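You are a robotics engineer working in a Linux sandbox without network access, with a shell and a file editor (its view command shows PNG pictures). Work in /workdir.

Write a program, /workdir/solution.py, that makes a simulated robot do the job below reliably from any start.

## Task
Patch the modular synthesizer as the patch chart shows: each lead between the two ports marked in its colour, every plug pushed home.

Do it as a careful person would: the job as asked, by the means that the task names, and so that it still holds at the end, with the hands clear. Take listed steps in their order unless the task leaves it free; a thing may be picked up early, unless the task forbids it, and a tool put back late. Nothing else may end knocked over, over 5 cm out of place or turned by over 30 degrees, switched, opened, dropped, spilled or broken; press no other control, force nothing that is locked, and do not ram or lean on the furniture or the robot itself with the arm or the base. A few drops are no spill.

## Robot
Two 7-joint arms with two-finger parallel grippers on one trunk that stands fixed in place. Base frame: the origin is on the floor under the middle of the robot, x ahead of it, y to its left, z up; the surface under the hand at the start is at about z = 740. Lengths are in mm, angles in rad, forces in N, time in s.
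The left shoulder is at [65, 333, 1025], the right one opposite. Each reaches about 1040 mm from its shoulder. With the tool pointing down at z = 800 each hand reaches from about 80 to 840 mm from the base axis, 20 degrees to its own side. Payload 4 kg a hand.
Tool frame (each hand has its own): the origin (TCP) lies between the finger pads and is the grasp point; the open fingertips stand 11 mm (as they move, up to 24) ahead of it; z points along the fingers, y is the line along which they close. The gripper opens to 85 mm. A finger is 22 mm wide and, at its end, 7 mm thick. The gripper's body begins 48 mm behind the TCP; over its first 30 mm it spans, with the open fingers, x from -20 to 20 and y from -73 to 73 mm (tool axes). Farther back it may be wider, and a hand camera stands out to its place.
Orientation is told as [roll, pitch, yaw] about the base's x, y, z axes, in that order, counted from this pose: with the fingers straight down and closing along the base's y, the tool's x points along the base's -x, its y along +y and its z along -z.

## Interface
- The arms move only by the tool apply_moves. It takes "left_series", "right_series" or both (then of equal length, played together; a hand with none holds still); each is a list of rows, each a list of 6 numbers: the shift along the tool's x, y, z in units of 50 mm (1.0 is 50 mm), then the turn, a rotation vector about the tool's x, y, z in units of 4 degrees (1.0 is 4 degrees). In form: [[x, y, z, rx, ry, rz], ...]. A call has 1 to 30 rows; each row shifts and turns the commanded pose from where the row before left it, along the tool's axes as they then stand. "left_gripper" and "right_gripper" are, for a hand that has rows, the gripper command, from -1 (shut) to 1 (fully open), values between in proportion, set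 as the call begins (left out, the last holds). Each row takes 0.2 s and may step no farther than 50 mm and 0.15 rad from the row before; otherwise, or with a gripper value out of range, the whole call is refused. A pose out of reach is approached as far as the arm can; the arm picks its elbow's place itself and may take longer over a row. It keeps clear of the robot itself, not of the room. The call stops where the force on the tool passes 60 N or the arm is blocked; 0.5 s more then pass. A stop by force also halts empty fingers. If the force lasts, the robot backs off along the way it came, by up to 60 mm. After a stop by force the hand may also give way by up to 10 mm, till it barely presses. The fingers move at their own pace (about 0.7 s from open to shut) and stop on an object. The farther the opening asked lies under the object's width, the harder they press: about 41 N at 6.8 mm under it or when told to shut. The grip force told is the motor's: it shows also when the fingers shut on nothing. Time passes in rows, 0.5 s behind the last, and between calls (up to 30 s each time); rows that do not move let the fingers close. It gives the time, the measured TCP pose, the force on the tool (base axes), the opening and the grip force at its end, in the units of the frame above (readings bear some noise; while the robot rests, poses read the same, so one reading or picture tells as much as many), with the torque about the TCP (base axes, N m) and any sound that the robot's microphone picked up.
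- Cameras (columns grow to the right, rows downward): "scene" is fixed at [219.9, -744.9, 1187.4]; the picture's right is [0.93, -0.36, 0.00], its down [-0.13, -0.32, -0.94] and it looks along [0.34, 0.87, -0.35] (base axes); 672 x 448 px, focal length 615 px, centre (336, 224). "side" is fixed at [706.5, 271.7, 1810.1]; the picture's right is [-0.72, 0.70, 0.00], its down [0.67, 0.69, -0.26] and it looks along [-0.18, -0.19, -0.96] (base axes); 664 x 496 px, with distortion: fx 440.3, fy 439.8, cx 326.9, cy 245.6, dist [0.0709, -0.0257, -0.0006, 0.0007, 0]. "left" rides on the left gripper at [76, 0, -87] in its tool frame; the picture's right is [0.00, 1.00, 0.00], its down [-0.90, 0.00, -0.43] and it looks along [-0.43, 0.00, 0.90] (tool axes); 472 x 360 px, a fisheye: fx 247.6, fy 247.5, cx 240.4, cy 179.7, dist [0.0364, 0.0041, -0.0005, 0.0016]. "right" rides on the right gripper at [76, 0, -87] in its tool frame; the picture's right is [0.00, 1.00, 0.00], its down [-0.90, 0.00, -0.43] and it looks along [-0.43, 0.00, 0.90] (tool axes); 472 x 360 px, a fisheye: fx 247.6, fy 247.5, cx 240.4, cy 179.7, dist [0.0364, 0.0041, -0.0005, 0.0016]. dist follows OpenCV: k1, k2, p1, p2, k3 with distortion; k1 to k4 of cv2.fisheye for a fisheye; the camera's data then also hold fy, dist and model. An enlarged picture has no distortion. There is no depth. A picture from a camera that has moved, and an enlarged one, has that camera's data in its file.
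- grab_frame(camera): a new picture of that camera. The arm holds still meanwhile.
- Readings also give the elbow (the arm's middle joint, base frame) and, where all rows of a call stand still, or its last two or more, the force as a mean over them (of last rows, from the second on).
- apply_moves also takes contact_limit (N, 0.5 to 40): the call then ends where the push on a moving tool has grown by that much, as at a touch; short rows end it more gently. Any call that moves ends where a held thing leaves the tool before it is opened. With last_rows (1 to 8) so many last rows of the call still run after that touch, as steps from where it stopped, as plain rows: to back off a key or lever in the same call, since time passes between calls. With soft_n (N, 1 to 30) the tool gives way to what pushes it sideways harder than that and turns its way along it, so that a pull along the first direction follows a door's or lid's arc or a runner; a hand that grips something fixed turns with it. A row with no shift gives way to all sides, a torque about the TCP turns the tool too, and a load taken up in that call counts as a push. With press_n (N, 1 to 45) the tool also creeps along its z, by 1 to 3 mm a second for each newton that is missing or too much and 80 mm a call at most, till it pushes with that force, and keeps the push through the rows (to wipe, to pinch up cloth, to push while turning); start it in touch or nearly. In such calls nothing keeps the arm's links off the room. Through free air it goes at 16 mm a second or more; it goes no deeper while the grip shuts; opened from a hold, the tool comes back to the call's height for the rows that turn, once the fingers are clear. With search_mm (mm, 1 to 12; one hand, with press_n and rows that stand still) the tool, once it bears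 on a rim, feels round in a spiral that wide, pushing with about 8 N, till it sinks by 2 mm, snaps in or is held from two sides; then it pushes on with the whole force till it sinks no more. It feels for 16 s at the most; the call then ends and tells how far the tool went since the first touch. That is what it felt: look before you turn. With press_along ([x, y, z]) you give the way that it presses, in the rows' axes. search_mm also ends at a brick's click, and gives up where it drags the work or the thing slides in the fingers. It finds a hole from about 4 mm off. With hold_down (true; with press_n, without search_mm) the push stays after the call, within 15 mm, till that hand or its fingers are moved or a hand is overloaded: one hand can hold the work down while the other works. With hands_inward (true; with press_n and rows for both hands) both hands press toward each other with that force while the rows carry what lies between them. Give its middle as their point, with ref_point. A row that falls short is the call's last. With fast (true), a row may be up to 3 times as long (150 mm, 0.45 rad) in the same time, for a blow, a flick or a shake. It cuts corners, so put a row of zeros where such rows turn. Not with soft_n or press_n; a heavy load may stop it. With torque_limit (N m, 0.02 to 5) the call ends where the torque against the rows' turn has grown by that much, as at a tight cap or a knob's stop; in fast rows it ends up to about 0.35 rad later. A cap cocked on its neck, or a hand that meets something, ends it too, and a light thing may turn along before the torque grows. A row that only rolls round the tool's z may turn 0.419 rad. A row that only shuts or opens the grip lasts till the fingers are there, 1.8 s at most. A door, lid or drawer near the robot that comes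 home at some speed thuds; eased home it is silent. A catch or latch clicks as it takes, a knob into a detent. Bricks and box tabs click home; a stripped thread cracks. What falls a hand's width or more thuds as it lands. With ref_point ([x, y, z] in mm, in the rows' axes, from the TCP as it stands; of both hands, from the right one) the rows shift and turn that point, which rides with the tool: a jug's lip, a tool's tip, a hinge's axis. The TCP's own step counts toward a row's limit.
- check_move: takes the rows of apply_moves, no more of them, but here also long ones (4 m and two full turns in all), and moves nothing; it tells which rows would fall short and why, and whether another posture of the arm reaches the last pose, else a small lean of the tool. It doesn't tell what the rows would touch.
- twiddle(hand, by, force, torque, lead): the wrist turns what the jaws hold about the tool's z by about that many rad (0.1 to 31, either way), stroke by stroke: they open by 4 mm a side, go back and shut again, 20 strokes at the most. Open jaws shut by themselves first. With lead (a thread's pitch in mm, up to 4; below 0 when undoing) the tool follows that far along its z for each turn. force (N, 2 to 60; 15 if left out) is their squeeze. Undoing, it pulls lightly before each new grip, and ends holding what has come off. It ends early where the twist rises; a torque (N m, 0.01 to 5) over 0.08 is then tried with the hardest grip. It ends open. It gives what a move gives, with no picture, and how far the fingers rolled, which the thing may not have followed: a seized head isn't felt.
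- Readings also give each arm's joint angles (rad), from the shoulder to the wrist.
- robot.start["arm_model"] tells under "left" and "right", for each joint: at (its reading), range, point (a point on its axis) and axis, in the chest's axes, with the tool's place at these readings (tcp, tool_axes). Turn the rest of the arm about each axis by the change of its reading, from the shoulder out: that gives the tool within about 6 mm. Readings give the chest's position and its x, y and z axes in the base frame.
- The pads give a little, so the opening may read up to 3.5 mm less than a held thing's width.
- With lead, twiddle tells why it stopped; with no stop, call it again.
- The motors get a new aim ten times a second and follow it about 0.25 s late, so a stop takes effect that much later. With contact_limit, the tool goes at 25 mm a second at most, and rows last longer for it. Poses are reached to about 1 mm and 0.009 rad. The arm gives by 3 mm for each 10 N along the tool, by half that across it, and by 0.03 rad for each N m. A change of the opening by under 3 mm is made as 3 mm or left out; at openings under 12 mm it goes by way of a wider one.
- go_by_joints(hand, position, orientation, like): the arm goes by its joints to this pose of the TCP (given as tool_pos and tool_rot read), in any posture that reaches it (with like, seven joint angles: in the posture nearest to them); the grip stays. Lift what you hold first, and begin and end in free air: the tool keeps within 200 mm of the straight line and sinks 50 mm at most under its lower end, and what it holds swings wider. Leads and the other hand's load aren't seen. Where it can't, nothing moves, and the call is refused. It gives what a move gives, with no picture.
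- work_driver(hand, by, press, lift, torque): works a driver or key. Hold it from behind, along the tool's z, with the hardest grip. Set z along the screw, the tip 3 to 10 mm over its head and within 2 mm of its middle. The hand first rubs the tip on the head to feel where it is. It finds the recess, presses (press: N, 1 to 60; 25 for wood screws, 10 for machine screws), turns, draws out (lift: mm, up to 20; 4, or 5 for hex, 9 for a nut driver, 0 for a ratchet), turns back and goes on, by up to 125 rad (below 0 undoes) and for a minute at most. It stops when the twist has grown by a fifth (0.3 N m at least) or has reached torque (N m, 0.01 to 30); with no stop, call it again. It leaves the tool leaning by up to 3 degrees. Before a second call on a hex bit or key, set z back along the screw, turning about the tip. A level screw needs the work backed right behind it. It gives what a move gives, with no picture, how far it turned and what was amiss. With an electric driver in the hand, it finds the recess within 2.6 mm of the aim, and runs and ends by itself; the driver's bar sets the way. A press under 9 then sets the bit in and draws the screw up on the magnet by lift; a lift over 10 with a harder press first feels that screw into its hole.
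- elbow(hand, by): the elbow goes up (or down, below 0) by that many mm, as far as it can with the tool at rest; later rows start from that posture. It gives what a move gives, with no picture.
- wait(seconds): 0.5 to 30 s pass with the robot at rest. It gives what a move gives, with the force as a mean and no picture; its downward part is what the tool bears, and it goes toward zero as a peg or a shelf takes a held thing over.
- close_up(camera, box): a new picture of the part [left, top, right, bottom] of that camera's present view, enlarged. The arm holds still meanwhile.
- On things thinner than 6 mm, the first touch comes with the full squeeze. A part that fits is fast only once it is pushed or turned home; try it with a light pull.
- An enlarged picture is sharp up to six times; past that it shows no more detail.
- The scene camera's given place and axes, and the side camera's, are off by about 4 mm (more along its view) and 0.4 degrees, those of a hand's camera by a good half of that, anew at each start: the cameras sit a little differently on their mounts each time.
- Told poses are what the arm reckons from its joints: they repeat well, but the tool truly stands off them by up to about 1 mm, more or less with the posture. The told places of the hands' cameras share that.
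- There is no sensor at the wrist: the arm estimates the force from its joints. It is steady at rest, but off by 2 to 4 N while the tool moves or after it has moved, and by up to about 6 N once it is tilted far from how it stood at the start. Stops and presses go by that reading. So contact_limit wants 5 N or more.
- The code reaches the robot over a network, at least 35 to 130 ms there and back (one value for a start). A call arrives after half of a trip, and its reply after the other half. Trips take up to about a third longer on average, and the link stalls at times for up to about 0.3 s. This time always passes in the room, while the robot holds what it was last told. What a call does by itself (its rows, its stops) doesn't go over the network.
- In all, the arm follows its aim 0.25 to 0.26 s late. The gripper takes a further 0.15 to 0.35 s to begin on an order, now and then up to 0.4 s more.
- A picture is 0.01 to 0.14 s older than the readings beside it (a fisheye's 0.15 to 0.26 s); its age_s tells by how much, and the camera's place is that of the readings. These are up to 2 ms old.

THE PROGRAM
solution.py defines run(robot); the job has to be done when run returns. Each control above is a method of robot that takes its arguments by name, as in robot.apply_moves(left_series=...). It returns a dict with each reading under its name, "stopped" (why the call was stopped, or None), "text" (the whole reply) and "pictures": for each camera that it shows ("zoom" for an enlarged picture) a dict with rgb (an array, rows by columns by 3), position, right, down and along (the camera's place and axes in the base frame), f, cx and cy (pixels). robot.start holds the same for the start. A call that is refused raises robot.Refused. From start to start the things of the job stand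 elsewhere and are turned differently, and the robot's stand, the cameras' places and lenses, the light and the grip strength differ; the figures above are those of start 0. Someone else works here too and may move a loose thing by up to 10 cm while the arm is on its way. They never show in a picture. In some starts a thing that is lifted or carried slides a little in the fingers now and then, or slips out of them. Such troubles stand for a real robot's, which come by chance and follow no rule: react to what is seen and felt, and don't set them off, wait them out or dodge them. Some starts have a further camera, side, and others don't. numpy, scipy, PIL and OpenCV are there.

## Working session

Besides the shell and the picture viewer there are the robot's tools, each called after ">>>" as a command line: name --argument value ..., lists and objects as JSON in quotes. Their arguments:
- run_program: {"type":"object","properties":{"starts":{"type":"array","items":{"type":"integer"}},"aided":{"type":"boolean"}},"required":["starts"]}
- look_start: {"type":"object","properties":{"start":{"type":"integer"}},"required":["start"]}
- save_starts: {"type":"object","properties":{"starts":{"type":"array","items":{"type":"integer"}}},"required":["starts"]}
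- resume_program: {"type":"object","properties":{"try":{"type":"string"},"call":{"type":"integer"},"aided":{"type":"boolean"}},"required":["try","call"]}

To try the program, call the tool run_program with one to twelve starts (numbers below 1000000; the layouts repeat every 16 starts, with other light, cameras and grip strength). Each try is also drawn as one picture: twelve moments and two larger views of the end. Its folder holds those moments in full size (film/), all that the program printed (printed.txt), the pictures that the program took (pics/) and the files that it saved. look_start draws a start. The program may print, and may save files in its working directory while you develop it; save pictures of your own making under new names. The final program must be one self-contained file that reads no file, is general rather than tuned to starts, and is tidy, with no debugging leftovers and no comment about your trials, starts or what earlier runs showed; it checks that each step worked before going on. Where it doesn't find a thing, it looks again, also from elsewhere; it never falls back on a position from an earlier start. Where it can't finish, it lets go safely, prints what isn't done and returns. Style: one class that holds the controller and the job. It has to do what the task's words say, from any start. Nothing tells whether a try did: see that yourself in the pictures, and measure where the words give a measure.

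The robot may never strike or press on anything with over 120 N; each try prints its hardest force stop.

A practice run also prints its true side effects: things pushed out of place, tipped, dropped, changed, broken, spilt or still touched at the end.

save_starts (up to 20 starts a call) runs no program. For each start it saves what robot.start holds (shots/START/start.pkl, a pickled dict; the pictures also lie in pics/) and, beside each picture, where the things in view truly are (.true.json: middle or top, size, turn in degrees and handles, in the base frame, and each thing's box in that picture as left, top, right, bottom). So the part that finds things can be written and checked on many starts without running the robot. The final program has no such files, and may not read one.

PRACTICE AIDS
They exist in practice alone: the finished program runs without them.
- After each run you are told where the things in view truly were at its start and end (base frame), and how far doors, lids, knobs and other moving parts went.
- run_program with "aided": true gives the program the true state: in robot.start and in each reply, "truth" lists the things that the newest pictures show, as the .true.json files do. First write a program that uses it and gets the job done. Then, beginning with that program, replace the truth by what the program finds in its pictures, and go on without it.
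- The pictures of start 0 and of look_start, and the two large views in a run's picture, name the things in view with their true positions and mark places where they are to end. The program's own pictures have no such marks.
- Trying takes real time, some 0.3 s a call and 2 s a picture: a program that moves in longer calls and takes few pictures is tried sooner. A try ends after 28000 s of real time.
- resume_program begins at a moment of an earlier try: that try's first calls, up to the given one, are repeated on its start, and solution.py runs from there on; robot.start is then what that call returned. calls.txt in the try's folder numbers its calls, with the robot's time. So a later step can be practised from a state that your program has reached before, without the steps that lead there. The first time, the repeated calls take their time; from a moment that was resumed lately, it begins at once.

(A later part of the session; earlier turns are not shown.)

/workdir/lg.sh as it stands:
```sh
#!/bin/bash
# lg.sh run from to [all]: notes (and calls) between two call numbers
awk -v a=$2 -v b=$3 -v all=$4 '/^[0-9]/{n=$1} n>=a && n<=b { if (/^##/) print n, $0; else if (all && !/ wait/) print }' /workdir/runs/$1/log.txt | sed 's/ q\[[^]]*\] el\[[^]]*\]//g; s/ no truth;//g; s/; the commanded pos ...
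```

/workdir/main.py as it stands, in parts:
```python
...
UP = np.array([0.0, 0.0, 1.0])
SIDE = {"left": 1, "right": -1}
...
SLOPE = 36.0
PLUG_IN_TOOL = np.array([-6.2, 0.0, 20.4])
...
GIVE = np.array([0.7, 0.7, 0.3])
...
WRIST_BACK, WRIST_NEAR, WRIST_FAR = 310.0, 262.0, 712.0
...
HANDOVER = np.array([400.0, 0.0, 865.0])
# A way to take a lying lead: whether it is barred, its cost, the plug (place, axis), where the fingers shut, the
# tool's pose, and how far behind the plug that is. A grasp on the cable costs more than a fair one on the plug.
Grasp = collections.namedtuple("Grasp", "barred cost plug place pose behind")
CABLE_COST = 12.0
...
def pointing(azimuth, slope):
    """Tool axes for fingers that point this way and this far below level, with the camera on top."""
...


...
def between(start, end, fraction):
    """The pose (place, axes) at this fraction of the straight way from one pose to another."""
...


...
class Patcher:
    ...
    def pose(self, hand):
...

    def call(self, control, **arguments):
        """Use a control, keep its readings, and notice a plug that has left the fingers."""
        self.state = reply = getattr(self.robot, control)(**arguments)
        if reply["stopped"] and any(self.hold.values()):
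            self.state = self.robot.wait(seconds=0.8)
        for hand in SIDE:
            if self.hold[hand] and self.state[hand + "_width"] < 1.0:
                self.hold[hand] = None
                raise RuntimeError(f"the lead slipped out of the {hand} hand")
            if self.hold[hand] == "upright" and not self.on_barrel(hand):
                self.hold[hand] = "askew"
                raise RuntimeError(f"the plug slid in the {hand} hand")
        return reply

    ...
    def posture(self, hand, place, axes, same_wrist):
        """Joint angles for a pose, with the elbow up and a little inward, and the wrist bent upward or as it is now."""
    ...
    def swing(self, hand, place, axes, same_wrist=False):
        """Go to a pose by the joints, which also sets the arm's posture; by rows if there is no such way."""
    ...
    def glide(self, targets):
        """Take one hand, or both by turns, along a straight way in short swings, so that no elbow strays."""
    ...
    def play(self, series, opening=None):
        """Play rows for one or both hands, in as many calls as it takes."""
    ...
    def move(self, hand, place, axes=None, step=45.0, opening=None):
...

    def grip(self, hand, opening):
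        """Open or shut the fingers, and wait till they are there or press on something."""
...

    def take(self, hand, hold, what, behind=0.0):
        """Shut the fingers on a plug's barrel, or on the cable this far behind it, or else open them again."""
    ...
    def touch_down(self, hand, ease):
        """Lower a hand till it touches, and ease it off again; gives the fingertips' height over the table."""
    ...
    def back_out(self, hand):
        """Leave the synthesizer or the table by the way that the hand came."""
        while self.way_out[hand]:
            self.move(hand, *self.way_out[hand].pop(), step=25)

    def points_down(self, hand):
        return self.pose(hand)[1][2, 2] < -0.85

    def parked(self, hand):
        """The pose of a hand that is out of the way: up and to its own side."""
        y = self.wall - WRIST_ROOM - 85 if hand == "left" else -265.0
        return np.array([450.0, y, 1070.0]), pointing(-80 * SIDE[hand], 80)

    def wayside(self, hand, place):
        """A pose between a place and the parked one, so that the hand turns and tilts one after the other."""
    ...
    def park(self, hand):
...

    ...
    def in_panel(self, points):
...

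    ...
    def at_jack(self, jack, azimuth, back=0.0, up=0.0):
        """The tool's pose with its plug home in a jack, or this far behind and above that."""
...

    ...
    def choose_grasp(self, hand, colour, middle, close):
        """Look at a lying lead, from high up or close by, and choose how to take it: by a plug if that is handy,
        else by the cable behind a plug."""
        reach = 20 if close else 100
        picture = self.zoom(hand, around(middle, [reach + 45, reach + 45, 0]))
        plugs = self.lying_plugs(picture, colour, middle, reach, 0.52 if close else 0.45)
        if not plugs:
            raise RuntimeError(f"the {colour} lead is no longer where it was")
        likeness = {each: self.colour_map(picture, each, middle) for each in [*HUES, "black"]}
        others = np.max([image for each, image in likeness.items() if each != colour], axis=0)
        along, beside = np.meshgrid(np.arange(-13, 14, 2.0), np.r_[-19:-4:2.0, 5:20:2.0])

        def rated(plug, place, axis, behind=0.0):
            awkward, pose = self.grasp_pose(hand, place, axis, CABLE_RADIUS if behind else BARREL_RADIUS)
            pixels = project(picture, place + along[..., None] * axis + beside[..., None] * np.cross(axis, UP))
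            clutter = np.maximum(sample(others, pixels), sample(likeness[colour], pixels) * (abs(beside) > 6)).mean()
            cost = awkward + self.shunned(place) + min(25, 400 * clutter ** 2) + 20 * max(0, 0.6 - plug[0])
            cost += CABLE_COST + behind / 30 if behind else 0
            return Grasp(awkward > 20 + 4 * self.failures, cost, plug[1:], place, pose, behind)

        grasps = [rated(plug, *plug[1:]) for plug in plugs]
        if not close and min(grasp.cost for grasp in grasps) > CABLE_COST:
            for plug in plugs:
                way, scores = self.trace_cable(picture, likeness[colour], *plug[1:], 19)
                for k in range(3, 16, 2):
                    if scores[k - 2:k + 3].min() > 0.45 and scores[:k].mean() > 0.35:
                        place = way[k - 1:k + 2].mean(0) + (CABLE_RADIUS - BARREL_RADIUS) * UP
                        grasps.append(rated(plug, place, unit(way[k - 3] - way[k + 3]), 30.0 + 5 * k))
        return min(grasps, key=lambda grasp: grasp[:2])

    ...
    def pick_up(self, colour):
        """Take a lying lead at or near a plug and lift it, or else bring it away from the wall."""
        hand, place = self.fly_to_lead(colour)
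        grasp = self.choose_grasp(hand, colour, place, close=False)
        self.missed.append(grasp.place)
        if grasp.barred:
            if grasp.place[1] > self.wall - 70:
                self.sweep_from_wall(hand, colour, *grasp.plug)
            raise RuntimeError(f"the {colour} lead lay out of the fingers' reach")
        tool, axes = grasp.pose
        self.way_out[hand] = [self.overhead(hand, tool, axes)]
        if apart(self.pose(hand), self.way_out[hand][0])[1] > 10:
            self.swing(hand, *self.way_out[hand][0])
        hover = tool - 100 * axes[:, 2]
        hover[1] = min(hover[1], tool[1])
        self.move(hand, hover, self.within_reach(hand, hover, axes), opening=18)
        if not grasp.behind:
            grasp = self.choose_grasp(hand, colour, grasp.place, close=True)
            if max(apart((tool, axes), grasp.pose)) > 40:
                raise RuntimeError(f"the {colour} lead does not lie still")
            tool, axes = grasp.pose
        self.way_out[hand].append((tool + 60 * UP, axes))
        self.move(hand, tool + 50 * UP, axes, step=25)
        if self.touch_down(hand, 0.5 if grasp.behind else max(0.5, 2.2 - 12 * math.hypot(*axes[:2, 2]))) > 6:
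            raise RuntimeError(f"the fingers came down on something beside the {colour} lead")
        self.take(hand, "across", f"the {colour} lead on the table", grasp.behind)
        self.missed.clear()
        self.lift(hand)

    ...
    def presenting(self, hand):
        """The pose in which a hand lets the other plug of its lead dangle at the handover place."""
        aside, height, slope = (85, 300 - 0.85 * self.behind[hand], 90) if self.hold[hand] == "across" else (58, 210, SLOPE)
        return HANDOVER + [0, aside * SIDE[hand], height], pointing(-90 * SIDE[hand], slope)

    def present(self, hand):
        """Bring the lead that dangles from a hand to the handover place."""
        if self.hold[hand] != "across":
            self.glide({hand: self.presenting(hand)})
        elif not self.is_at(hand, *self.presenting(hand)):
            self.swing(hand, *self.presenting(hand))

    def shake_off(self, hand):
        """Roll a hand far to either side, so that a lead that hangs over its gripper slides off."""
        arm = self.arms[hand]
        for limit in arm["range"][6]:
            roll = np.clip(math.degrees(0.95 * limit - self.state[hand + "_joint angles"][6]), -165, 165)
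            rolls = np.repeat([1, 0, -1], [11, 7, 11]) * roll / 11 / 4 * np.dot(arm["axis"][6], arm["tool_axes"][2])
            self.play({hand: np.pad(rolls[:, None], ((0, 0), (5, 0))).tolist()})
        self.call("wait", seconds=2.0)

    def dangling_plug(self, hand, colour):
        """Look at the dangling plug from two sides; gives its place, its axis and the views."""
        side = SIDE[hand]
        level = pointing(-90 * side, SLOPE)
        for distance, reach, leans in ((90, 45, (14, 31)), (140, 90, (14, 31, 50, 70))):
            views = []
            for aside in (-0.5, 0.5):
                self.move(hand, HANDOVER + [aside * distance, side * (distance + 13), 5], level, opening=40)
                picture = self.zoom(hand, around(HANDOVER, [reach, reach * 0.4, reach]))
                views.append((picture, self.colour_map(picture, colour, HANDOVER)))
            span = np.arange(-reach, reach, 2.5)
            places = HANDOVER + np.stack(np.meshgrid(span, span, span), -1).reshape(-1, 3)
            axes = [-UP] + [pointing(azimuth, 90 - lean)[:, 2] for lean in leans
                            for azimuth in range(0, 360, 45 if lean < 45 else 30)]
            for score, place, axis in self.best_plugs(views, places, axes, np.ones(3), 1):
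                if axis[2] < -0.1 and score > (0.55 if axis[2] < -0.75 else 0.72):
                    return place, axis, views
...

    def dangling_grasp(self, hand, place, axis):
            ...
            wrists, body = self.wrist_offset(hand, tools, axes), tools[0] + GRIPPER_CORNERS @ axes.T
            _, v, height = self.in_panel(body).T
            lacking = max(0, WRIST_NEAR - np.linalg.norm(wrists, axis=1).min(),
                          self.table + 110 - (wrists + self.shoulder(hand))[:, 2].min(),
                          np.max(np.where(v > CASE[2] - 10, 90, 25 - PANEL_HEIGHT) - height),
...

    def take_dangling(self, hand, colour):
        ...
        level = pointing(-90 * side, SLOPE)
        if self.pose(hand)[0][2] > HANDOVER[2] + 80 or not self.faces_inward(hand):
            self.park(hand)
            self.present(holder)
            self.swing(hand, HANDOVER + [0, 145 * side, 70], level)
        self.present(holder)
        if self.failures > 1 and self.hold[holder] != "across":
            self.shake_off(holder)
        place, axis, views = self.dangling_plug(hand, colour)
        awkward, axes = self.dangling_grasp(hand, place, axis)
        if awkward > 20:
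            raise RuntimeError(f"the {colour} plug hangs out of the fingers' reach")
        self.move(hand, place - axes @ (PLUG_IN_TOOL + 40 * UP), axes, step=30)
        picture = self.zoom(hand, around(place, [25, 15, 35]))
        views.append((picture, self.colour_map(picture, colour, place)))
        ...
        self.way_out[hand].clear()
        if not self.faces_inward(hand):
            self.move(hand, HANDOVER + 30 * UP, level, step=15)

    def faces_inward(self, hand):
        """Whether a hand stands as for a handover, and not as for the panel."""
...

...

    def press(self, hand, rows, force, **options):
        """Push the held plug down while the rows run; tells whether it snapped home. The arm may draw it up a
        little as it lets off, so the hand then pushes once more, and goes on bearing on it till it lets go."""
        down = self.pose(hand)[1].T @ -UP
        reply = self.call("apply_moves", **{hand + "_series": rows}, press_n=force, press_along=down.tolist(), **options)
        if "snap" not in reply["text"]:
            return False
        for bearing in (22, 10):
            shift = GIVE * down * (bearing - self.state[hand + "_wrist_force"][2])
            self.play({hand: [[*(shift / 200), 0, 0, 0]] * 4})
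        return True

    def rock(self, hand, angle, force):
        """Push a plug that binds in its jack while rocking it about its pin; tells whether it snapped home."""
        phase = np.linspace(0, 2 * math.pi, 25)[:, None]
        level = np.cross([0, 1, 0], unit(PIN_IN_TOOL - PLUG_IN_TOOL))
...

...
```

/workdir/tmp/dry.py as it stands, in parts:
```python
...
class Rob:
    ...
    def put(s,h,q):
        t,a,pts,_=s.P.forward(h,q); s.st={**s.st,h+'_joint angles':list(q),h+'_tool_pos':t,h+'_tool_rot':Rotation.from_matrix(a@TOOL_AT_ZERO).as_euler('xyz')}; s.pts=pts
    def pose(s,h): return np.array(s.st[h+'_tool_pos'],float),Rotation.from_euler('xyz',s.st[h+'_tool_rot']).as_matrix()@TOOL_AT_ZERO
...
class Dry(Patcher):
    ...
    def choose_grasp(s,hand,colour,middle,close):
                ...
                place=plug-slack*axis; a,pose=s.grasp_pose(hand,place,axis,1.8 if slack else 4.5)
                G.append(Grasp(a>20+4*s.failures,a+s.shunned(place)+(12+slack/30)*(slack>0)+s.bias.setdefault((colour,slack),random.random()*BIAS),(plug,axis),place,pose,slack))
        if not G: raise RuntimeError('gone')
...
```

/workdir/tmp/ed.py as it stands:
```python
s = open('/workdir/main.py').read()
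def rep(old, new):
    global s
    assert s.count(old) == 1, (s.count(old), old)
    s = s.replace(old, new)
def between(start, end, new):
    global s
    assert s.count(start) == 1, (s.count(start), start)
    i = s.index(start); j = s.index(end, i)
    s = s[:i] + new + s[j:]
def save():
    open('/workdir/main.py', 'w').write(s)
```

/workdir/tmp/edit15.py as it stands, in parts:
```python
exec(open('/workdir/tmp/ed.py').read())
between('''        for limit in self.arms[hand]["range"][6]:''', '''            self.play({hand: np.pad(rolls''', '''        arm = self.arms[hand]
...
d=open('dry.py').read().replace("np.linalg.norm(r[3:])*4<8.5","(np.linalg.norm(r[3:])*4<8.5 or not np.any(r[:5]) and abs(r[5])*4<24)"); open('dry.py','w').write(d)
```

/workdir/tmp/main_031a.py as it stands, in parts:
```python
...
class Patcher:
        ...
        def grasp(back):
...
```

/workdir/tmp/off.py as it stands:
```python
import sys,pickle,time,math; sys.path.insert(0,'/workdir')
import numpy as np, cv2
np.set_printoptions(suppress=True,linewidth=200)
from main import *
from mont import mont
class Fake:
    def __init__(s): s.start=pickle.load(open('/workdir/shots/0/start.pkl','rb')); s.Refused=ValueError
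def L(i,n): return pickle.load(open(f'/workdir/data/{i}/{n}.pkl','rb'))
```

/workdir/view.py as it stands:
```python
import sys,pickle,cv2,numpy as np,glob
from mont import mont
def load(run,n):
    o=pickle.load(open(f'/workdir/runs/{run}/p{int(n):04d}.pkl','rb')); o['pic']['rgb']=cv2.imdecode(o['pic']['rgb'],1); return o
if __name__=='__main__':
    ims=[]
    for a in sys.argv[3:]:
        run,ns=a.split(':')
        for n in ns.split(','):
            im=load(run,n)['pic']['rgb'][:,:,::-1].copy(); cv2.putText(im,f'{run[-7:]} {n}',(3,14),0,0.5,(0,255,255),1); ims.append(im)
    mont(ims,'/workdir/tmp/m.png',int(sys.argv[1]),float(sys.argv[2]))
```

```bash
cd /workdir; W=150 ./lg.sh 037_start4006 42 256 | grep -v "register\|azimuth\|ahead\|standing\|wall" | head -50;  W=250 ./lg.sh 037_start4006 196 215 all | cut -c1-200; grep -h "blocked" runs/037_start4006/log.txt | cut -c1-170
```

```text
42 touch -1.0
46 STEP red {'across', -}
56 dangling [402.1  65.8 855.4] lean [-0.9  3.6] 0.81 no truth
60 STEP red {'across', 'upright'}
62 TROUBLE the lead slipped out of the left hand
62 STEP red {-, 'upright'}
65 TROUBLE the left arm was stopped: stopped (left hand): the held thing left the tool
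65 STEP red {-, 'upright'}
74 dangling [396.3   1.2 820.5] lean [-4.3 -7.5] 0.74 no truth
79 STEP red {'upright', 'upright'}
81 TROUBLE the lead slipped out of the right hand
81 STEP red {'upright', -}
95 TROUBLE no red plug was seen dangling
95 STEP red {'upright', -}
109 TROUBLE no red plug was seen dangling
109 STEP red {'upright', -}
115 TROUBLE a move was stopped: stopped in row 10 (left hand): the arm was blocked (upper arm on something outside)
115 STEP red {'upright', -}
130 touch 12.6
132 STEP red {-, -}
135 TROUBLE the red lead is no longer where it was
135 STEP red {-, -}
159 TROUBLE the red lead was not found on the table
159 STEP red {-, -}
183 TROUBLE the red lead was not found on the table
183 STEP red {-, -}
207 TROUBLE the red lead was not found on the table
207 STEP red {-, -}
231 TROUBLE the red lead was not found on the table
231 STEP red {-, -}
255 TROUBLE the red lead was not found on the table
255 STEP yellow {-, -}
196 t497 go_by |r n0 [ 449.7 -264.9 1070.2] w40.0 F[-0.  1.  2.] hardest press of base, trunk or arm so far: 151 N / stops so far: 1
197 t506 go_by |l n0 [ 732.2  351.4 1019.7] w20.8 F[ 1. -0. -1.] hardest press of base, trunk or arm so far: 151 N / stops so far: 1
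198 grab_frame 'left'}
199 t516 go_by |l n0 [ 450.3  317.  1069.8] w20.8 F[2. 0. 2.] hardest press of base, trunk or arm so far: 151 N / stops so far: 1
200 t525 go_by |r n0 [ 712.6 -175.2 1019.1] w40.0 F[0. 1. 1.] hardest press of base, trunk or arm so far: 151 N / stops so far: 1
201 grab_frame 'right'}
202 t534 go_by |r n0 [ 450.2 -264.9 1070.2] w40.0 F[1. 0. 0.] hardest press of base, trunk or arm so far: 151 N / stops so far: 1
203 t544 go_by |l n0 [ 420.4  351.5 1019.7] w20.8 F[ 2. -1. -1.] hardest press of base, trunk or arm so far: 151 N / stops so far: 1
204 grab_frame 'left'}
205 t555 go_by |l n0 [ 450.1  317.6 1070. ] w20.8 F[ 1. -0. -0.] hardest press of base, trunk or arm so far: 151 N / stops so far: 1
206 t563 go_by |r n0 [ 399.5    0.4 1019.9] w40.0 F[0. 0. 0.] hardest press of base, trunk or arm so far: 151 N / stops so far: 1
207 grab_frame 'right'}
207 TROUBLE the red lead was not found on the table
207 STEP red {-, -}
208 t571 go_by |r n0 [ 450.1 -264.8 1070. ] w40.0 F[ 0.  2. -1.] hardest press of base, trunk or arm so far: 151 N / stops so far: 1
209 t573 go_by |l n0 [ 632.6  367.4 1019.5] w20.8 F[ 1. -2. -1.] hardest press of base, trunk or arm so far: 151 N / stops so far: 1
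210 grab_frame 'left'}
210 wall 495.5492231167319 391.0 card [920.4  79.  882.7]
211 t576 go_by |l n0 [ 450.1  315.3 1069.8] w20.8 F[ 0.  2. -1.] hardest press of base, trunk or arm so far: 151 N / stops so far: 1
212 t579 go_by |r n0 [ 633.  -160.5 1019.8] w40.0 F[ 1.  0. -1.] hardest press of base, trunk or arm so far: 151 N / stops so far: 1
213 grab_frame 'right'}
214 t581 go_by |r n0 [ 450.1 -265.1 1070.1] w40.0 F[0. 1. 0.] hardest press of base, trunk or arm so far: 151 N / stops so far: 1
215 t584 go_by |l n0 [ 400.3  129.6 1019.8] w20.8 F[ 3.  2. -0.] hardest press of base, trunk or arm so far: 151 N / stops so far: 1
114 t241 apply |l n30 [ 397.9   57.9 1075.4] w8.7 F[-1.  2. -0.] q[-0.7  0.4 -1.1  2.   2.4 -0.9  0.8] el[ 159.  434. 1421.] the left upper arm leant on something, up to 
## TROUBLE a move was stopped: stopped in row 10 (left hand): the arm was blocked (upper arm on something outside); the commanded pose is now the measured one
531 t1270 apply |l n18 [440.2  91.1 875.8] w40.3 F[-1.  0. -1.] q[-0.3  0.7 -0.4  2.1  2.1 -0.8 -0.6] el[ 324.  426. 1338.] the left upper arm leant on something, up to 8
## TROUBLE a move was stopped: stopped in row 1 (left hand): the arm was blocked (upper arm on something outside); the commanded pose is now the measured one
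533 t1274 apply |l n4 [377.8  87.2 871.5] w40.3 F[0. 0. 0.] q[-0.3  0.7 -0.4  2.2  1.9 -0.7 -0.4] el[ 314.  425. 1346.] the left upper arm leant on something, up to 62 N 
## TROUBLE a move was stopped: stopped in row 4 (left hand): the arm was blocked (upper arm on something outside); the commanded pose is now the measured one
538 t1292 apply |l n2 [361.1  98.  869.9] w40.3 F[2. 1. 2.] q[-0.4  0.7 -0.4  2.3  1.9 -0.7 -0.3] el[ 307.  435. 1349.] the left upper arm leant on something, up to 18 N 
## TROUBLE a move was stopped: stopped in row 2 (left hand): the arm was blocked (upper arm on something outside); the commanded pose is now the measured one
551 t1328 apply |l n20 [395.6 -14.9 891.6] w8.7 F[0. 2. 1.] q[-0.3  0.8 -0.9  2.3  0.6 -0.3  0.5] el[ 340.  424. 1325.] the left upper arm leant on something, up to 39 N 
## TROUBLE a move was stopped: stopped in row 18 (left hand): the arm was blocked (upper arm on something outside); the commanded pose is now the measured one
553 t1330 apply |l n7 [415.1  20.2 917.3] w8.7 F[-0.  1.  1.] q[-0.4  0.7 -1.   2.4  0.5 -0.3  0.4] el[ 298.  438. 1355.] |r n7 [ 419.9  -63.1 1027.6] w8.7 F[0. 1. 0.] q[
## TROUBLE a move was stopped: stopped in row 4 (left hand): the arm was blocked (upper arm on something outside); the commanded pose is now the measured one
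555 t1333 apply |l n5 [419.4  26.6 924.1] w8.7 F[-0. -0.  1.] q[-0.4  0.7 -1.   2.4  0.5 -0.3  0.4] el[ 286.  439. 1363.] |r n5 [ 425.   -64.1 1015.1] w8.7 F[ 0.  2. -0.]
## TROUBLE a move was stopped: stopped in row 3 (left hand): the arm was blocked (upper arm on something outside); the commanded pose is now the measured one
557 t1336 apply |l n7 [413.5  21.8 927.1] w8.7 F[ 0.  2. -0.] q[-0.4  0.6 -0.9  2.4  0.6 -0.3  0.3] el[ 280.  430. 1369.] |r n7 [ 424.7  -64.  1015.4] w8.7 F[ 1.  1. -1.]
## TROUBLE a move was stopped: stopped in row 2 (left hand): the arm was blocked (upper arm on something outside); the commanded pose is now the measured one
559 t1338 apply |l n7 [409.9  23.3 929.7] w8.7 F[-1.  1. -1.] q[-0.4  0.6 -1.   2.4  0.7 -0.3  0.3] el[ 277.  438. 1369.] |r n7 [ 422.7  -63.2 1015.3] w8.7 F[ 1.  1. -0.]
## TROUBLE a move was stopped: stopped in row 2 (left hand): the arm was blocked (upper arm on something outside); the commanded pose is now the measured one
```

```bash
cd /workdir; grep -B4 -A2 "## press" runs/037_start4004/log.txt | sed 's/ q\[[^]]*\] el\[[^]]*\]//g; s/the [a-z]* tool went since the first touch//; s/stopped in row 5.*//' | cut -c1-110 | sed -n '1,16p;41,56p'; grep "## press" runs/033_start2012/log.txt | head -2; cat > tmp/el.py <<'E'
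import re,glob,numpy as np
for f in sorted(glob.glob('/workdir/runs/03[1357]*/log.txt')):
    t=open(f).read(); w=float(re.search(r'## wall ([\d.]+)',t)[1]); E=[]
    for l in t.split('\n'):
        m=re.match(r'(\d+) t\d+ (\w+) \|l n(\d+) .*? el\[(.*?)\]',l)
        if m and int(m[1])>10: E.append((round(w-float(m[4].split()[1])),int(m[1]),m[2][0]+m[3]))
    print(f.split('/')[-2][-9:],sorted(E)[:3],end='; ')
E
python3 tmp/el.py; cat > tmp/st.py <<'E'
import re,glob,numpy as np,collections
C=collections.Counter()
for f in sorted(glob.glob('/workdir/runs/03[357]*/log.txt')):
    L=[l for l in open(f) if l.startswith('##')]
    for a,b in zip(L,L[1:]):
        if a.startswith('## press') and b.startswith('## standing'):
            s,r,c=map(float,b.split()[-3:]); z=float(a.split('[')[1].strip(' ]\n').split()[2])
            if s>0.4: C[r,z<-3.5]+=1
print(); print(sorted(C.items()))
E
python3 tmp/st.py
```

```text
94 t192 apply |l n5 [674.2 212.6 818.9] w8.7 F[-1.  1.  1.] : [-1.2, 0.3, -11.1] / heard: snap / 
95 t194 wait 
96 t196 apply |l n5 [673.7 212.7 818.6] w8.7 F[-5.  1. 16.] 
97 t197 apply |l n5 [673.8 212.7 818.7] w8.7 F[-3.  1. 12.] 
## press 30 search True off [-0.6 -1.  -0.4]
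98 t199 apply |l n1 [673.7 212.8 818.5] w19.5 F[-1.  0. -1.] 
99 t200 apply |l n4 [644.  219.5 851.3] w19.5 F[ 1. -0.  0.] 
--
112 t226 apply |r n5 [674.4 160.7 817.7] w8.7 F[0. 1. 1.] : [-2.2, 0.0, -10.7] / heard: snap / 
113 t228 wait 
114 t229 apply |r n5 [673.9 160.5 817.5] w8.7 F[-1. -1. 13.] 
115 t231 apply |r n5 [674.  160.6 817.5] w8.7 F[-3. -1. 13.] 
## press 30 search True off [-0.6  1.  -1.7]
116 t232 apply |r n1 [674.  160.5 817.5] w19.5 F[0. 1. 1.] 
117 t234 apply |r n4 [643.3 154.9 849.5] w19.5 F[-0.  1.  0.] 
--
294 t588 apply |l n5 [639.4 163.1 818.3] w8.7 F[-3.  2. 18.] 
295 t589 apply |l n5 [639.6 163.  818.4] w8.7 F[-2.  1. 13.] 
## press 30 search True off [-0.8 -1.  -0.8]
296 t591 apply |l n1 [639.5 163.1 818.3] w19.5 F[-0.  0.  1.] 
297 t592 apply |l n4 [609.1 164.3 851.4] w19.5 F[ 2. -0.  0.] 
--
310 t620 apply |r n5 [668.5  63.9 816.6] w8.7 F[1. 2. 0.] : [-0.2, -0.1, -11.9] / heard: snap / 
311 t622 wait 
312 t623 apply |r n5 [668.   63.8 816.3] w8.7 F[-2. -1. 13.] 
313 t625 apply |r n5 [668.1  63.9 816.3] w8.7 F[-3. -1. 13.] 
## press 30 search True off [-4.6  0.2 -2.8]
314 t626 apply |r n1 [668.   63.8 816.2] w19.5 F[-1.  1.  0.] 
315 t628 apply |r n4 [641.8  59.  849.3] w19.5 F[-0.  1. -0.] 
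--
373 t743 apply |l n5 [636.6  70.  817.6] w8.7 F[ 2. -0.  1.] : [-1.6, -0.4, -18.2] / heard: snap / 
374 t744 wait 
## press 30 search True off [-0.  -0.2 -6.6]
## press 30 search True off [-0.6 -0.3 -3.4]
_start129 [(174, 419, 'g0'), (175, 277, 'g0'), (176, 126, 'g0')]; _start130 [(175, 126, 'g0'), (175, 275, 'g0'), (176, 420, 'g0')]; _start131 [(175, 126, 'g0'), (175, 279, 'g0'), (175, 424, 'g0')]; _start132 [(177, 127, 'g0'), (178, 276, 'g0'), (178, 436, 'g0')]; _start134 [(157, 617, 'a9'), (157, 618, 'a17'), (157, 619, 'a9')]; _start141 [(217, 341, 'g0'), (224, 281, 'g0'), (224, 353, 'a16')]; _start142 [(177, 126, 'g0'), (177, 275, 'g0'), (177, 419, 'g0')]; _start143 [(173, 291, 'g0'), (174, 138, 'g0'), (174, 440, 'g0')]; start2000 [(173, 427, 'g0'), (174, 125, 'g0'), (174, 276, 'g0')]; start2005 [(178, 124, 'g0'), (178, 275, 'g0'), (178, 419, 'g0')]; start2007 [(175, 125, 'g0'), (175, 276, 'g0'), (176, 426, 'g0')]; start2008 [(175, 277, 'g0'), (176, 125, 'g0'), (176, 425, 'g0')]; start2009 [(259, 556, 'g0'), (262, 327, 'g0'), (266, 14, 'g0')]; start2010 [(176, 130, 'g0'), (176, 352, 'g0'), (176, 500, 'g0')]; start2012 [(178, 483, 'a7'), (212, 485, 'a4'), (213, 487, 'a17')]; start2014 [(177, 124, 'g0'), (177, 424, 'g0'), (178, 278, 'g0')]; start4001 [(178, 129, 'g0'), (179, 284, 'g0'), (180, 430, 'g0')]; start4002 [(174, 128, 'g0'), (174, 282, 'g0'), (174, 431, 'g0')]; start4003 [(177, 284, 'g0'), (177, 434, 'g0'), (178, 128, 'g0')]; start4004 [(159, 329, 'a5'), (174, 331, 'a6'), (176, 128, 'g0')]; start4006 [(168, 493, 'a4'), (172, 495, 'a4'), (173, 129, 'g0')]; start4011 [(174, 289, 'g0'), (176, 132, 'g0'), (176, 443, 'g0')]; start4013 [(179, 378, 'a5'), (179, 379, 'a8'), (179, 380, 'a17')]; start4015 [(175, 289, 'g0'), (176, 132, 'g0'), (176, 440, 'g0')]; start4004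 [(157, 143, 'a5'), (157, 500, 'a5'), (158, 340, 'a5')]; start4006 [(57, 555, 'a5'), (58, 553, 'a7'), (58, 559, 'a7')]; start4013 [(198, 426, 'a4'), (198, 432, 'a8'), (202, 427, 'a10')]; start4015 [(155, 383, 'a5'), (158, 137, 'a5'), (172, 139, 'a6')]; 
[((-3.0, False), 7), ((-2.5, False), 10), ((-2.5, True), 2), ((-2.0, False), 11), ((-1.5, False), 22), ((-1.5, True), 3), ((-1.0, False), 22), ((-1.0, True), 2), ((-0.5, False), 35), ((-0.5, True), 4), ((0.0, False), 27), ((0.0, True), 6), ((0.5, False), 34), ((0.5, True), 5), ((1.0, False), 20), ((1.0, True), 2), ((1.5, False), 15), ((1.5, True), 1), ((2.0, False), 5), ((2.5, False), 4), ((2.5, True), 2), ((3.0, False), 2), ((3.0, True), 1), ((3.5, False), 3), ((3.5, True), 2), ((4.0, False), 1), ((4.5, False), 2), ((5.5, False), 1), ((6.0, False), 2), ((6.0, True), 1)]
```

```bash
cd /workdir; W=250 ./lg.sh 037_start4006 56 82 all | cut -c1-200; python3 view.py 4 0.6 037_start4006:55,58,72,74,77,93,107; ls runs/037_start4006/film
```

```text
56 close_up 'right'
56 dangling [402.1  65.8 855.4] lean [-0.9  3.6] 0.81 no truth
57 t118 apply |r n10 [402.6  18.3 892.1] w39.7 F[0. 2. 1.] 
58 close_up 'right'
59 t120 apply |r n6 [402.7  51.8 872.1] w39.7 F[-1.  2. -0.] 
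60 t121 apply |r n1 [402.5  52.  872.2] w8.7 F[-1.  2. -0.] 
60 STEP red {'across', 'upright'}
61 t123 apply |l n9 [ 399.5  125.1 1015.1] w1.2 F[ 2. -2.  1.] |r n9 [ 400.8  -58.8 1005.2] w8.7 F[-1.  3.  1.] 
62 t125 apply |l n6 [401.   28.4 985.7] w0.9 F[1. 0. 1.] |r n6 [ 399.5  -57.9 1075. ] w8.7 F[-1.  2.  1.] 
62 TROUBLE the lead slipped out of the left hand
62 STEP red {-, 'upright'}
63 t128 go_by |l n0 [ 424.5  168.3 1028.2] w0.0 F[-4. -8.  2.] 
64 t129 go_by |l n0 [ 425.6  173.8 1028.5] w0.0 F[-0.  0. -1.] stopped (left hand): the held thing left the tool
65 TROUBLE the left arm was stopped: stopped (left hand): the held thing left the tool
65 STEP red {-, 'upright'}
66 t134 go_by |l n0 [ 450.6  315.5 1069.5] w0.0 F[ 1. -1.  1.] 
67 t137 go_by |l n0 [399.8 144.8 935.2] w0.0 F[-0.  1.  1.] 
68 t144 apply |r n30 [ 399.7  -58.3 1075. ] w8.7 F[0. 2. 1.] 
69 t151 apply |r n30 [ 399.6  -58.6 1075.4] w8.7 F[1. 1. 1.] 
71 t155 apply |l n4 [354.6 103.7 869.8] w40.0 F[0. 1. 1.] 
72 close_up 'left'
73 t156 apply |l n4 [445.5 102.3 870.2] w40.0 F[-0.  1.  0.] 
74 close_up 'left'
74 dangling [396.3   1.2 820.5] lean [-4.3 -7.5] 0.74 no truth
75 t159 apply |l n9 [431.   38.9 853.4] w40.0 F[3. 1. 2.] 
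76 close_up 'left'
77 t161 apply |l n6 [406.9  12.2 836.8] w40.0 F[ 0. -2.  1.] 
78 t162 apply |l n1 [407.   12.2 836.8] w8.7 F[ 0. -2.  1.] 
79 t164 apply |l n9 [399.6   0.5 895.2] w8.7 F[-1.  0. -1.] 
79 STEP red {'upright', 'upright'}
80 t166 apply |l n7 [449.1  75.3 955.6] w8.7 F[-0. -0. -0.] |r n7 [449.1 -75.  953.8] w0.0 F[0. 2. 2.] stopped in row 7 (right hand): the held thing left the tool
81 TROUBLE the lead slipped out of the right hand
81 STEP red {'upright', -}
82 t171 go_by |r n0 [ 449.  -107.7  974.2] w0.0 F[0. 4. 1.] 
00_0s.png
01_50s.png
02_91s.png
03_162s.png
04_232s.png
05_329s.png
06_470s.png
07_656s.png
08_857s.png
09_1059s.png
10_1238s.png
11_1390s.pngTraceback (most recent call last):
  File "/workdir/view.py", line 10, in <module>
    im=load(run,n)['pic']['rgb'][:,:,::-1].copy(); cv2.putText(im,f'{run[-7:]} {n}',(3,14),0,0.5,(0,255,255),1); ims.append(im)
       ~~~~^^^^^^^
  File "/workdir/view.py", line 4, in load
    o=pickle.load(open(f'/workdir/runs/{run}/p{int(n):04d}.pkl','rb')); o['pic']['rgb']=cv2.imdecode(o['pic']['rgb'],1); return o
                  ~~~~^^^^^^^^^^^^^^^^^^^^^^^^^^^^^^^^^^^^^^^^^^^^^^^
FileNotFoundError: [Errno 2] No such file or directory: '/workdir/runs/037_start4006/p0055.pkl'
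```

```bash
cd /workdir; python3 - <<'E'
import cv2,numpy as np,glob
ims=[cv2.imread(f) for f in ['runs/037_start4006/film/03_162s.png','runs/037_start4006/film/04_232s.png','runs/037_start4006/film/05_329s.png','runs/035_start4006/film/10_896s.png']]
print([i.shape for i in ims])
h,w=ims[0].shape[:2]
c=[cv2.resize(i[0:int(h*0.6),int(w*0.35):int(w*0.85)],None,fx=600/(w*0.5),fy=600/(w*0.5),interpolation=cv2.INTER_CUBIC) for i in ims]
cv2.imwrite('tmp/m.png',np.vstack([np.hstack(c[:2]),np.hstack(c[2:])]))
E
```

```text
[(400, 640, 3), (400, 640, 3), (400, 640, 3), (400, 640, 3)]
```

View /workdir/tmp/m.png

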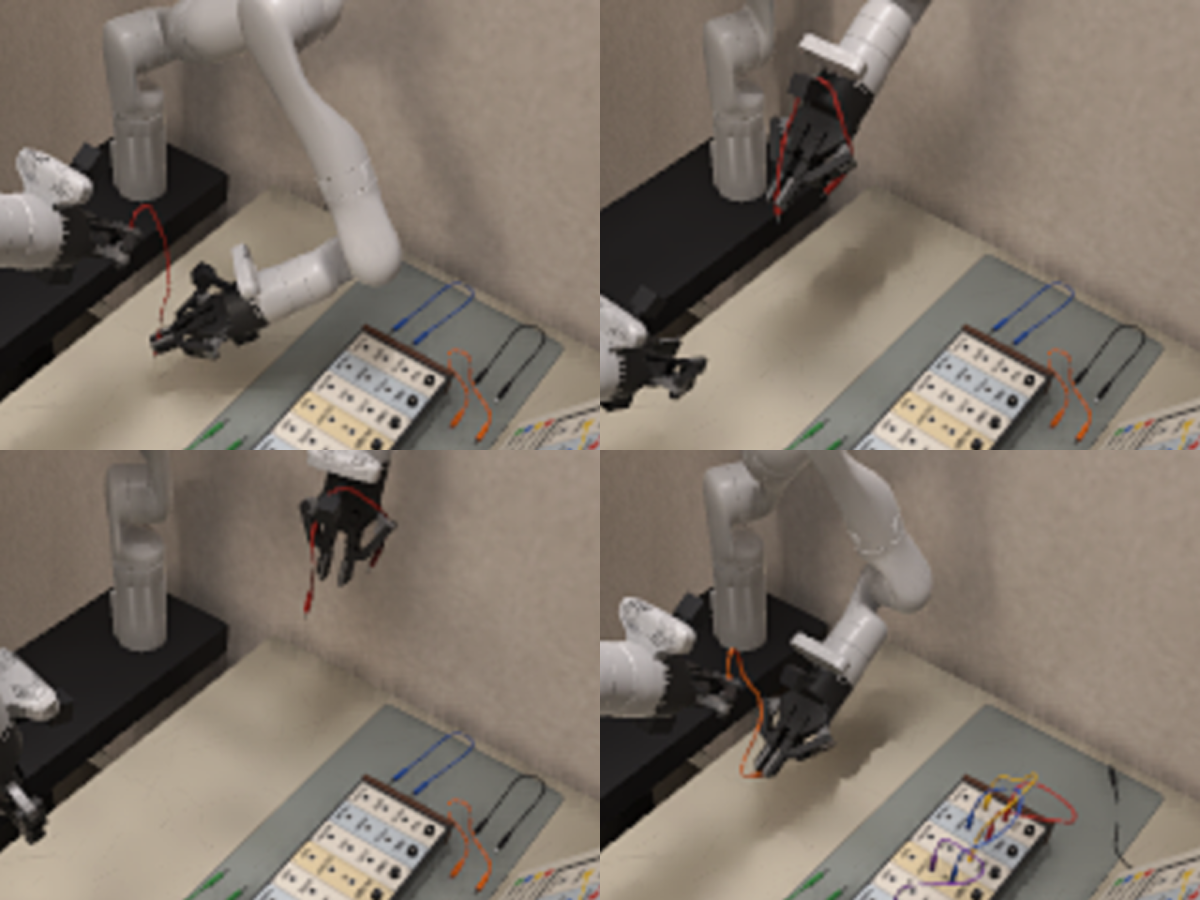

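```bash
cd /workdir/tmp && cp ../main.py main_037.py && cat > edit16.py <<'E'
exec(open('/workdir/tmp/ed.py').read())
rep('''self.state[hand + "_width"] < 1.0:''', '''self.state[hand + "_width"] < 0.4:''')
rep('''cost += CABLE_COST + behind / 30 if behind else 0''', '''cost += CABLE_COST + max(0, behind - 55) / 2.5 if behind else 0''')
rep('''for k in range(3, 16, 2):''', '''for k in (3, 5, 7, 10, 14):''')
rep('''tool's pose, and how far behind the plug that is. A grasp on the cable costs more than a fair one on the plug.
''', '''tool's pose, and how far behind the plug that is. The cable is held less firmly, so a grasp on it costs more.
''')
rep("self.touch_down(hand, 0.5 if grasp.behind else", "self.touch_down(hand, 0.2 if grasp.behind else")
between('''        aside, height, slope = (85, 300''', '''    def present(self, hand):''', '''        if self.hold[hand] != "across":
            return HANDOVER + [0, 58 * SIDE[hand], 210], pointing(-90 * SIDE[hand], SLOPE)
        aside, height = (30, 330 - self.behind[hand]) if self.behind[hand] else (85, 300)
        return HANDOVER + [0, aside * SIDE[hand], height], pointing(-90 * SIDE[hand], 90)

''')
between('''    def shake_off(self, hand):''', '''    def dangling_plug(self''', '''    def shake_off(self, hand):
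        """Turn a hand's camera underneath for a moment, so that a lead that is caught on it slides off."""
        inward, place = -90 * SIDE[hand], HANDOVER + [0, 40 * SIDE[hand], 300]
        for azimuth, slope in ((inward, 90), (-inward, 90), (-inward, 155), (-inward, 90), (inward, 90)):
            self.swing(hand, place, pointing(azimuth, slope), same_wrist=True)

''')
between('''        if self.pose(hand)[0][2] > HANDOVER[2] + 80 or''', '''        place, axis, views = self.dangling_plug''', '''        if self.pose(hand)[0][2] > HANDOVER[2] + 80 or not self.faces_inward(hand):
            self.park(hand)
            self.present(holder)
            self.swing(hand, HANDOVER + [0, 145 * side, 70], level)
        if self.failures == 2:
            self.shake_off(holder)
        self.present(holder)
''')
rep('''        self.move(hand, place - axes @ (PLUG_IN_TOOL + 40 * UP), axes, step=30)
''', '''        self.glide({hand: (place - axes @ (PLUG_IN_TOOL + 40 * UP), axes)})
''')
rep('''        if not self.faces_inward(hand):
            self.move(hand, HANDOVER + 30 * UP, level, step=15)
''', '''        self.glide({hand: (HANDOVER + [0, 55 * side, 40], level)})
''')
rep('''            _, v, height = self.in_panel(body).T
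''', '''            _, v, height = self.in_panel(body).T
            travel = abs(self.posture(hand, tools[0], axes, True) - self.state[hand + "_joint angles"]).max()
''')
rep('''            lacking = max(0, WRIST_NEAR - np.linalg.norm(wrists, axis=1).min(),
''', '''            lacking = max(0, 20 * (travel - 1.5), WRIST_NEAR - np.linalg.norm(wrists, axis=1).min(),
''')
between('''    def press(self, hand, rows''', '''    def rock(self''', '''    def press(self, hand, rows, force, **options):
        """Push the held plug down while the rows run; tells whether it snapped home."""
        down = self.pose(hand)[1].T @ -UP
        return "snap" in self.call("apply_moves", **{hand + "_series": rows}, press_n=force, press_along=down.tolist(),
                                   **options)["text"]

    def release(self, hand):
        """Push a seated plug down once more, and let go while still bearing on it, so that it is not drawn up."""
        down = self.pose(hand)[1].T @ -UP
        for force in (24, 10):
            shift = GIVE * down * (force - self.state[hand + "_wrist_force"][2])
            self.play({hand: [[*(shift / 200), 0, 0, 0]] * 4})
        self.grip(hand, 20)

''')
rep('''        self.way_out[hand].pop()
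        self.seated[jack] = colour
        self.grip(hand, 20)
        self.back_out(hand)
''', '''        self.way_out[hand].pop()
        self.release(hand)
        self.seated[jack] = colour
        # If the plug slid up in the fingers, they may have met the panel before it was home: take it anew and push.
        if self.pose(hand)[0][2] < self.at_jack(jack, azimuth)[0][2] - 3.5:
            for up in (16, 1):
                self.move(hand, *self.at_jack(jack, azimuth, 0, up), step=8)
            self.take(hand, "upright", f"the {colour} plug in the jack")
            self.release(hand)
        self.back_out(hand)
''')
rep('''        for hand in SIDE:
            self.back_out(hand)
        holding = [''', '''        for hand in SIDE:
            self.back_out(hand)
        if self.state["left_elbow"][1] > self.wall - 130:
            self.swing("left", *self.pose("left"), same_wrist=True)
        holding = [''')
save()
d=open('dry.py').read().replace("s.st={**s.st,h+'_joint angles':list(q),","s.st={**s.st,h+'_elbow':pts[3],h+'_joint angles':list(q),").replace("(12+slack/30)","(12+max(0,slack-55)/2.5)"); open('dry.py','w').write(d)
E
python3 edit16.py; BIAS=20 python3 dry.py 0.004 0 9 13 5 6 10 2 3| cut -c1-150; python3 a1.py | head -6
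```

```text
L0 calls 866 t 1854 seated 14 troubles 12 hold {'left': None, 'right': None}
L9 calls 675 t 1453 seated 14 troubles 5 hold {'left': None, 'right': None}
L13 calls 669 t 1416 seated 14 troubles 9 hold {'left': None, 'right': None}
L5 calls 685 t 1472 seated 14 troubles 4 hold {'left': None, 'right': None}
L6 calls 819 t 1740 seated 14 troubles 9 hold {'left': None, 'right': None}
L10 calls 691 t 1440 seated 14 troubles 7 hold {'left': None, 'right': None}
L2 calls 805 t 1738 seated 14 troubles 11 hold {'left': None, 'right': None}
L3 calls 804 t 1749 seated 14 troubles 11 hold {'left': None, 'right': None}
('big j6', 'swing<unfold') [(28, 13), (28, 10), (28, 9)]
('big j7', 'swing<fly_to_lead<pick_up') [(38, 10), (38, 2), (36, 6)]
('big j7', 'swing<park<look_for<fly_to_lead<pick_up') [(31, 2), (30, 9), (24, 13)]
('big j7', 'swing<present<take_dangling') [(44, 10), (43, 2), (41, 13)]
('big j7', 'swing<shake_off<take_dangling') [(31, 6), (31, 3)]
('big j7', 'swing<unfold') [(37, 13), (37, 10), (37, 9)]
('dev', 'swing<unfold') [(377, 13), (377, 10), (377, 9)]
('hands', 'grip<take<take_dangling') [(-21, 0), (-23, 10)]
('hands', 'play<move<take_dangling') [(-21, 0), (-23, 10)]
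('hands', 'swing<glide<take_dangling') [(-1, 2), (-5, 5), (-6, 10)]
('leftrows', 'grip<take<take_dangling') [(0, 10)]
('leftrows', 'play<let_dangle') [(10, 13), (10, 10), (10, 9)]
('leftrows', 'play<move<take_dangling') [(16, 2), (9, 10)]
('limit j4', 'swing<glide<let_dangle') [(-3, 0)]
('limit j4', 'swing<glide<line_up<plug_in') [(-3, 0)]
('limit j4', 'swing<glide<park<take_dangling') [(-3, 0)]
('limit j4', 'swing<glide<take_dangling') [(-3, 2), (-3, 0)]
('limit j6', 'swing<glide<take_dangling') [(44, 5), (41, 0), (38, 2)]
('plugs', 'swing<glide<let_dangle') [(13, 10)]
('plugs', 'swing<glide<line_up<plug_in') [(13, 13), (13, 10), (13, 9)]
('plugs', 'swing<glide<line_up<unplug') [(13, 6), (13, 3), (13, 2)]
('plugs', 'swing<glide<park<fly_to_lead<pick_up') [(13, 2), (13, 0)]
('plugs', 'swing<glide<park<line_up<plug_in') [(13, 13)]
('plugs', 'swing<glide<park<line_up<unplug') [(13, 3), (13, 2)]
('plugs', 'swing<glide<park<take_dangling') [(13, 6), (13, 2)]
('plugs', 'swing<glide<plug_in') [(13, 13), (13, 10), (13, 9)]
('plugs', 'swing<glide<present<take_dangling') [(13, 6), (13, 3), (13, 2)]
('tether', 'swing<glide<take_dangling') [(322, 13), (322, 0), (314, 5)]
('unreach', 'swing<glide<take_dangling') [(56, 2), (31, 5), (29, 0)]
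('unreach', 'swing<move<lift<pick_up') [(25, 10)]
('unreach', 'swing<move<pick_up') [(25, 10)]
0 left
20  1/34/ 20  14/18/ 92  11/24/ 92   7/34/ 92  13/44/ 92  25/55/ 77  25/55/ 77  23/52/ 92  81/39/ 77!  4/17/ 25   0/18/ 20   0/24/ 20 
30  6/38/ 33  13/ 9/ 94  10/18/ 94   6/31/ 94  20/45/ 94  37/59/ 94  39/64/ 80  37/59/ 94  76/38/ 80!  0/ 6/ 30   0/ 9/ 30   1/24/ 33 
45  2/45/ 54  13/-5/ 98  10/ 7/ 98   5/34/ 86  31/66/ 74! 33/66/ 98! 44/66/ 74  33/66/ 98  66/45/ 98  13/-5/ 54!  0/-5/ 45   1/16/ 47 
65 10/50/ 78  17/50/ 67  11/ 3/ 96   6/14/107  13/38/107  24/62/107! 39/62/ 86  35/62/107  59/38/107! 37/14/107   3/ 3/ 78   1/ 3/ 67 
80 25/42/ 90  21/-6/ 90  11/30/ 85   6/ 6/114  18/30/114  31/52/114! 36/52/ 97  34/52/114  65/30/114! 38/ 6/114!  7/18/105   1/-6/ 81 
```

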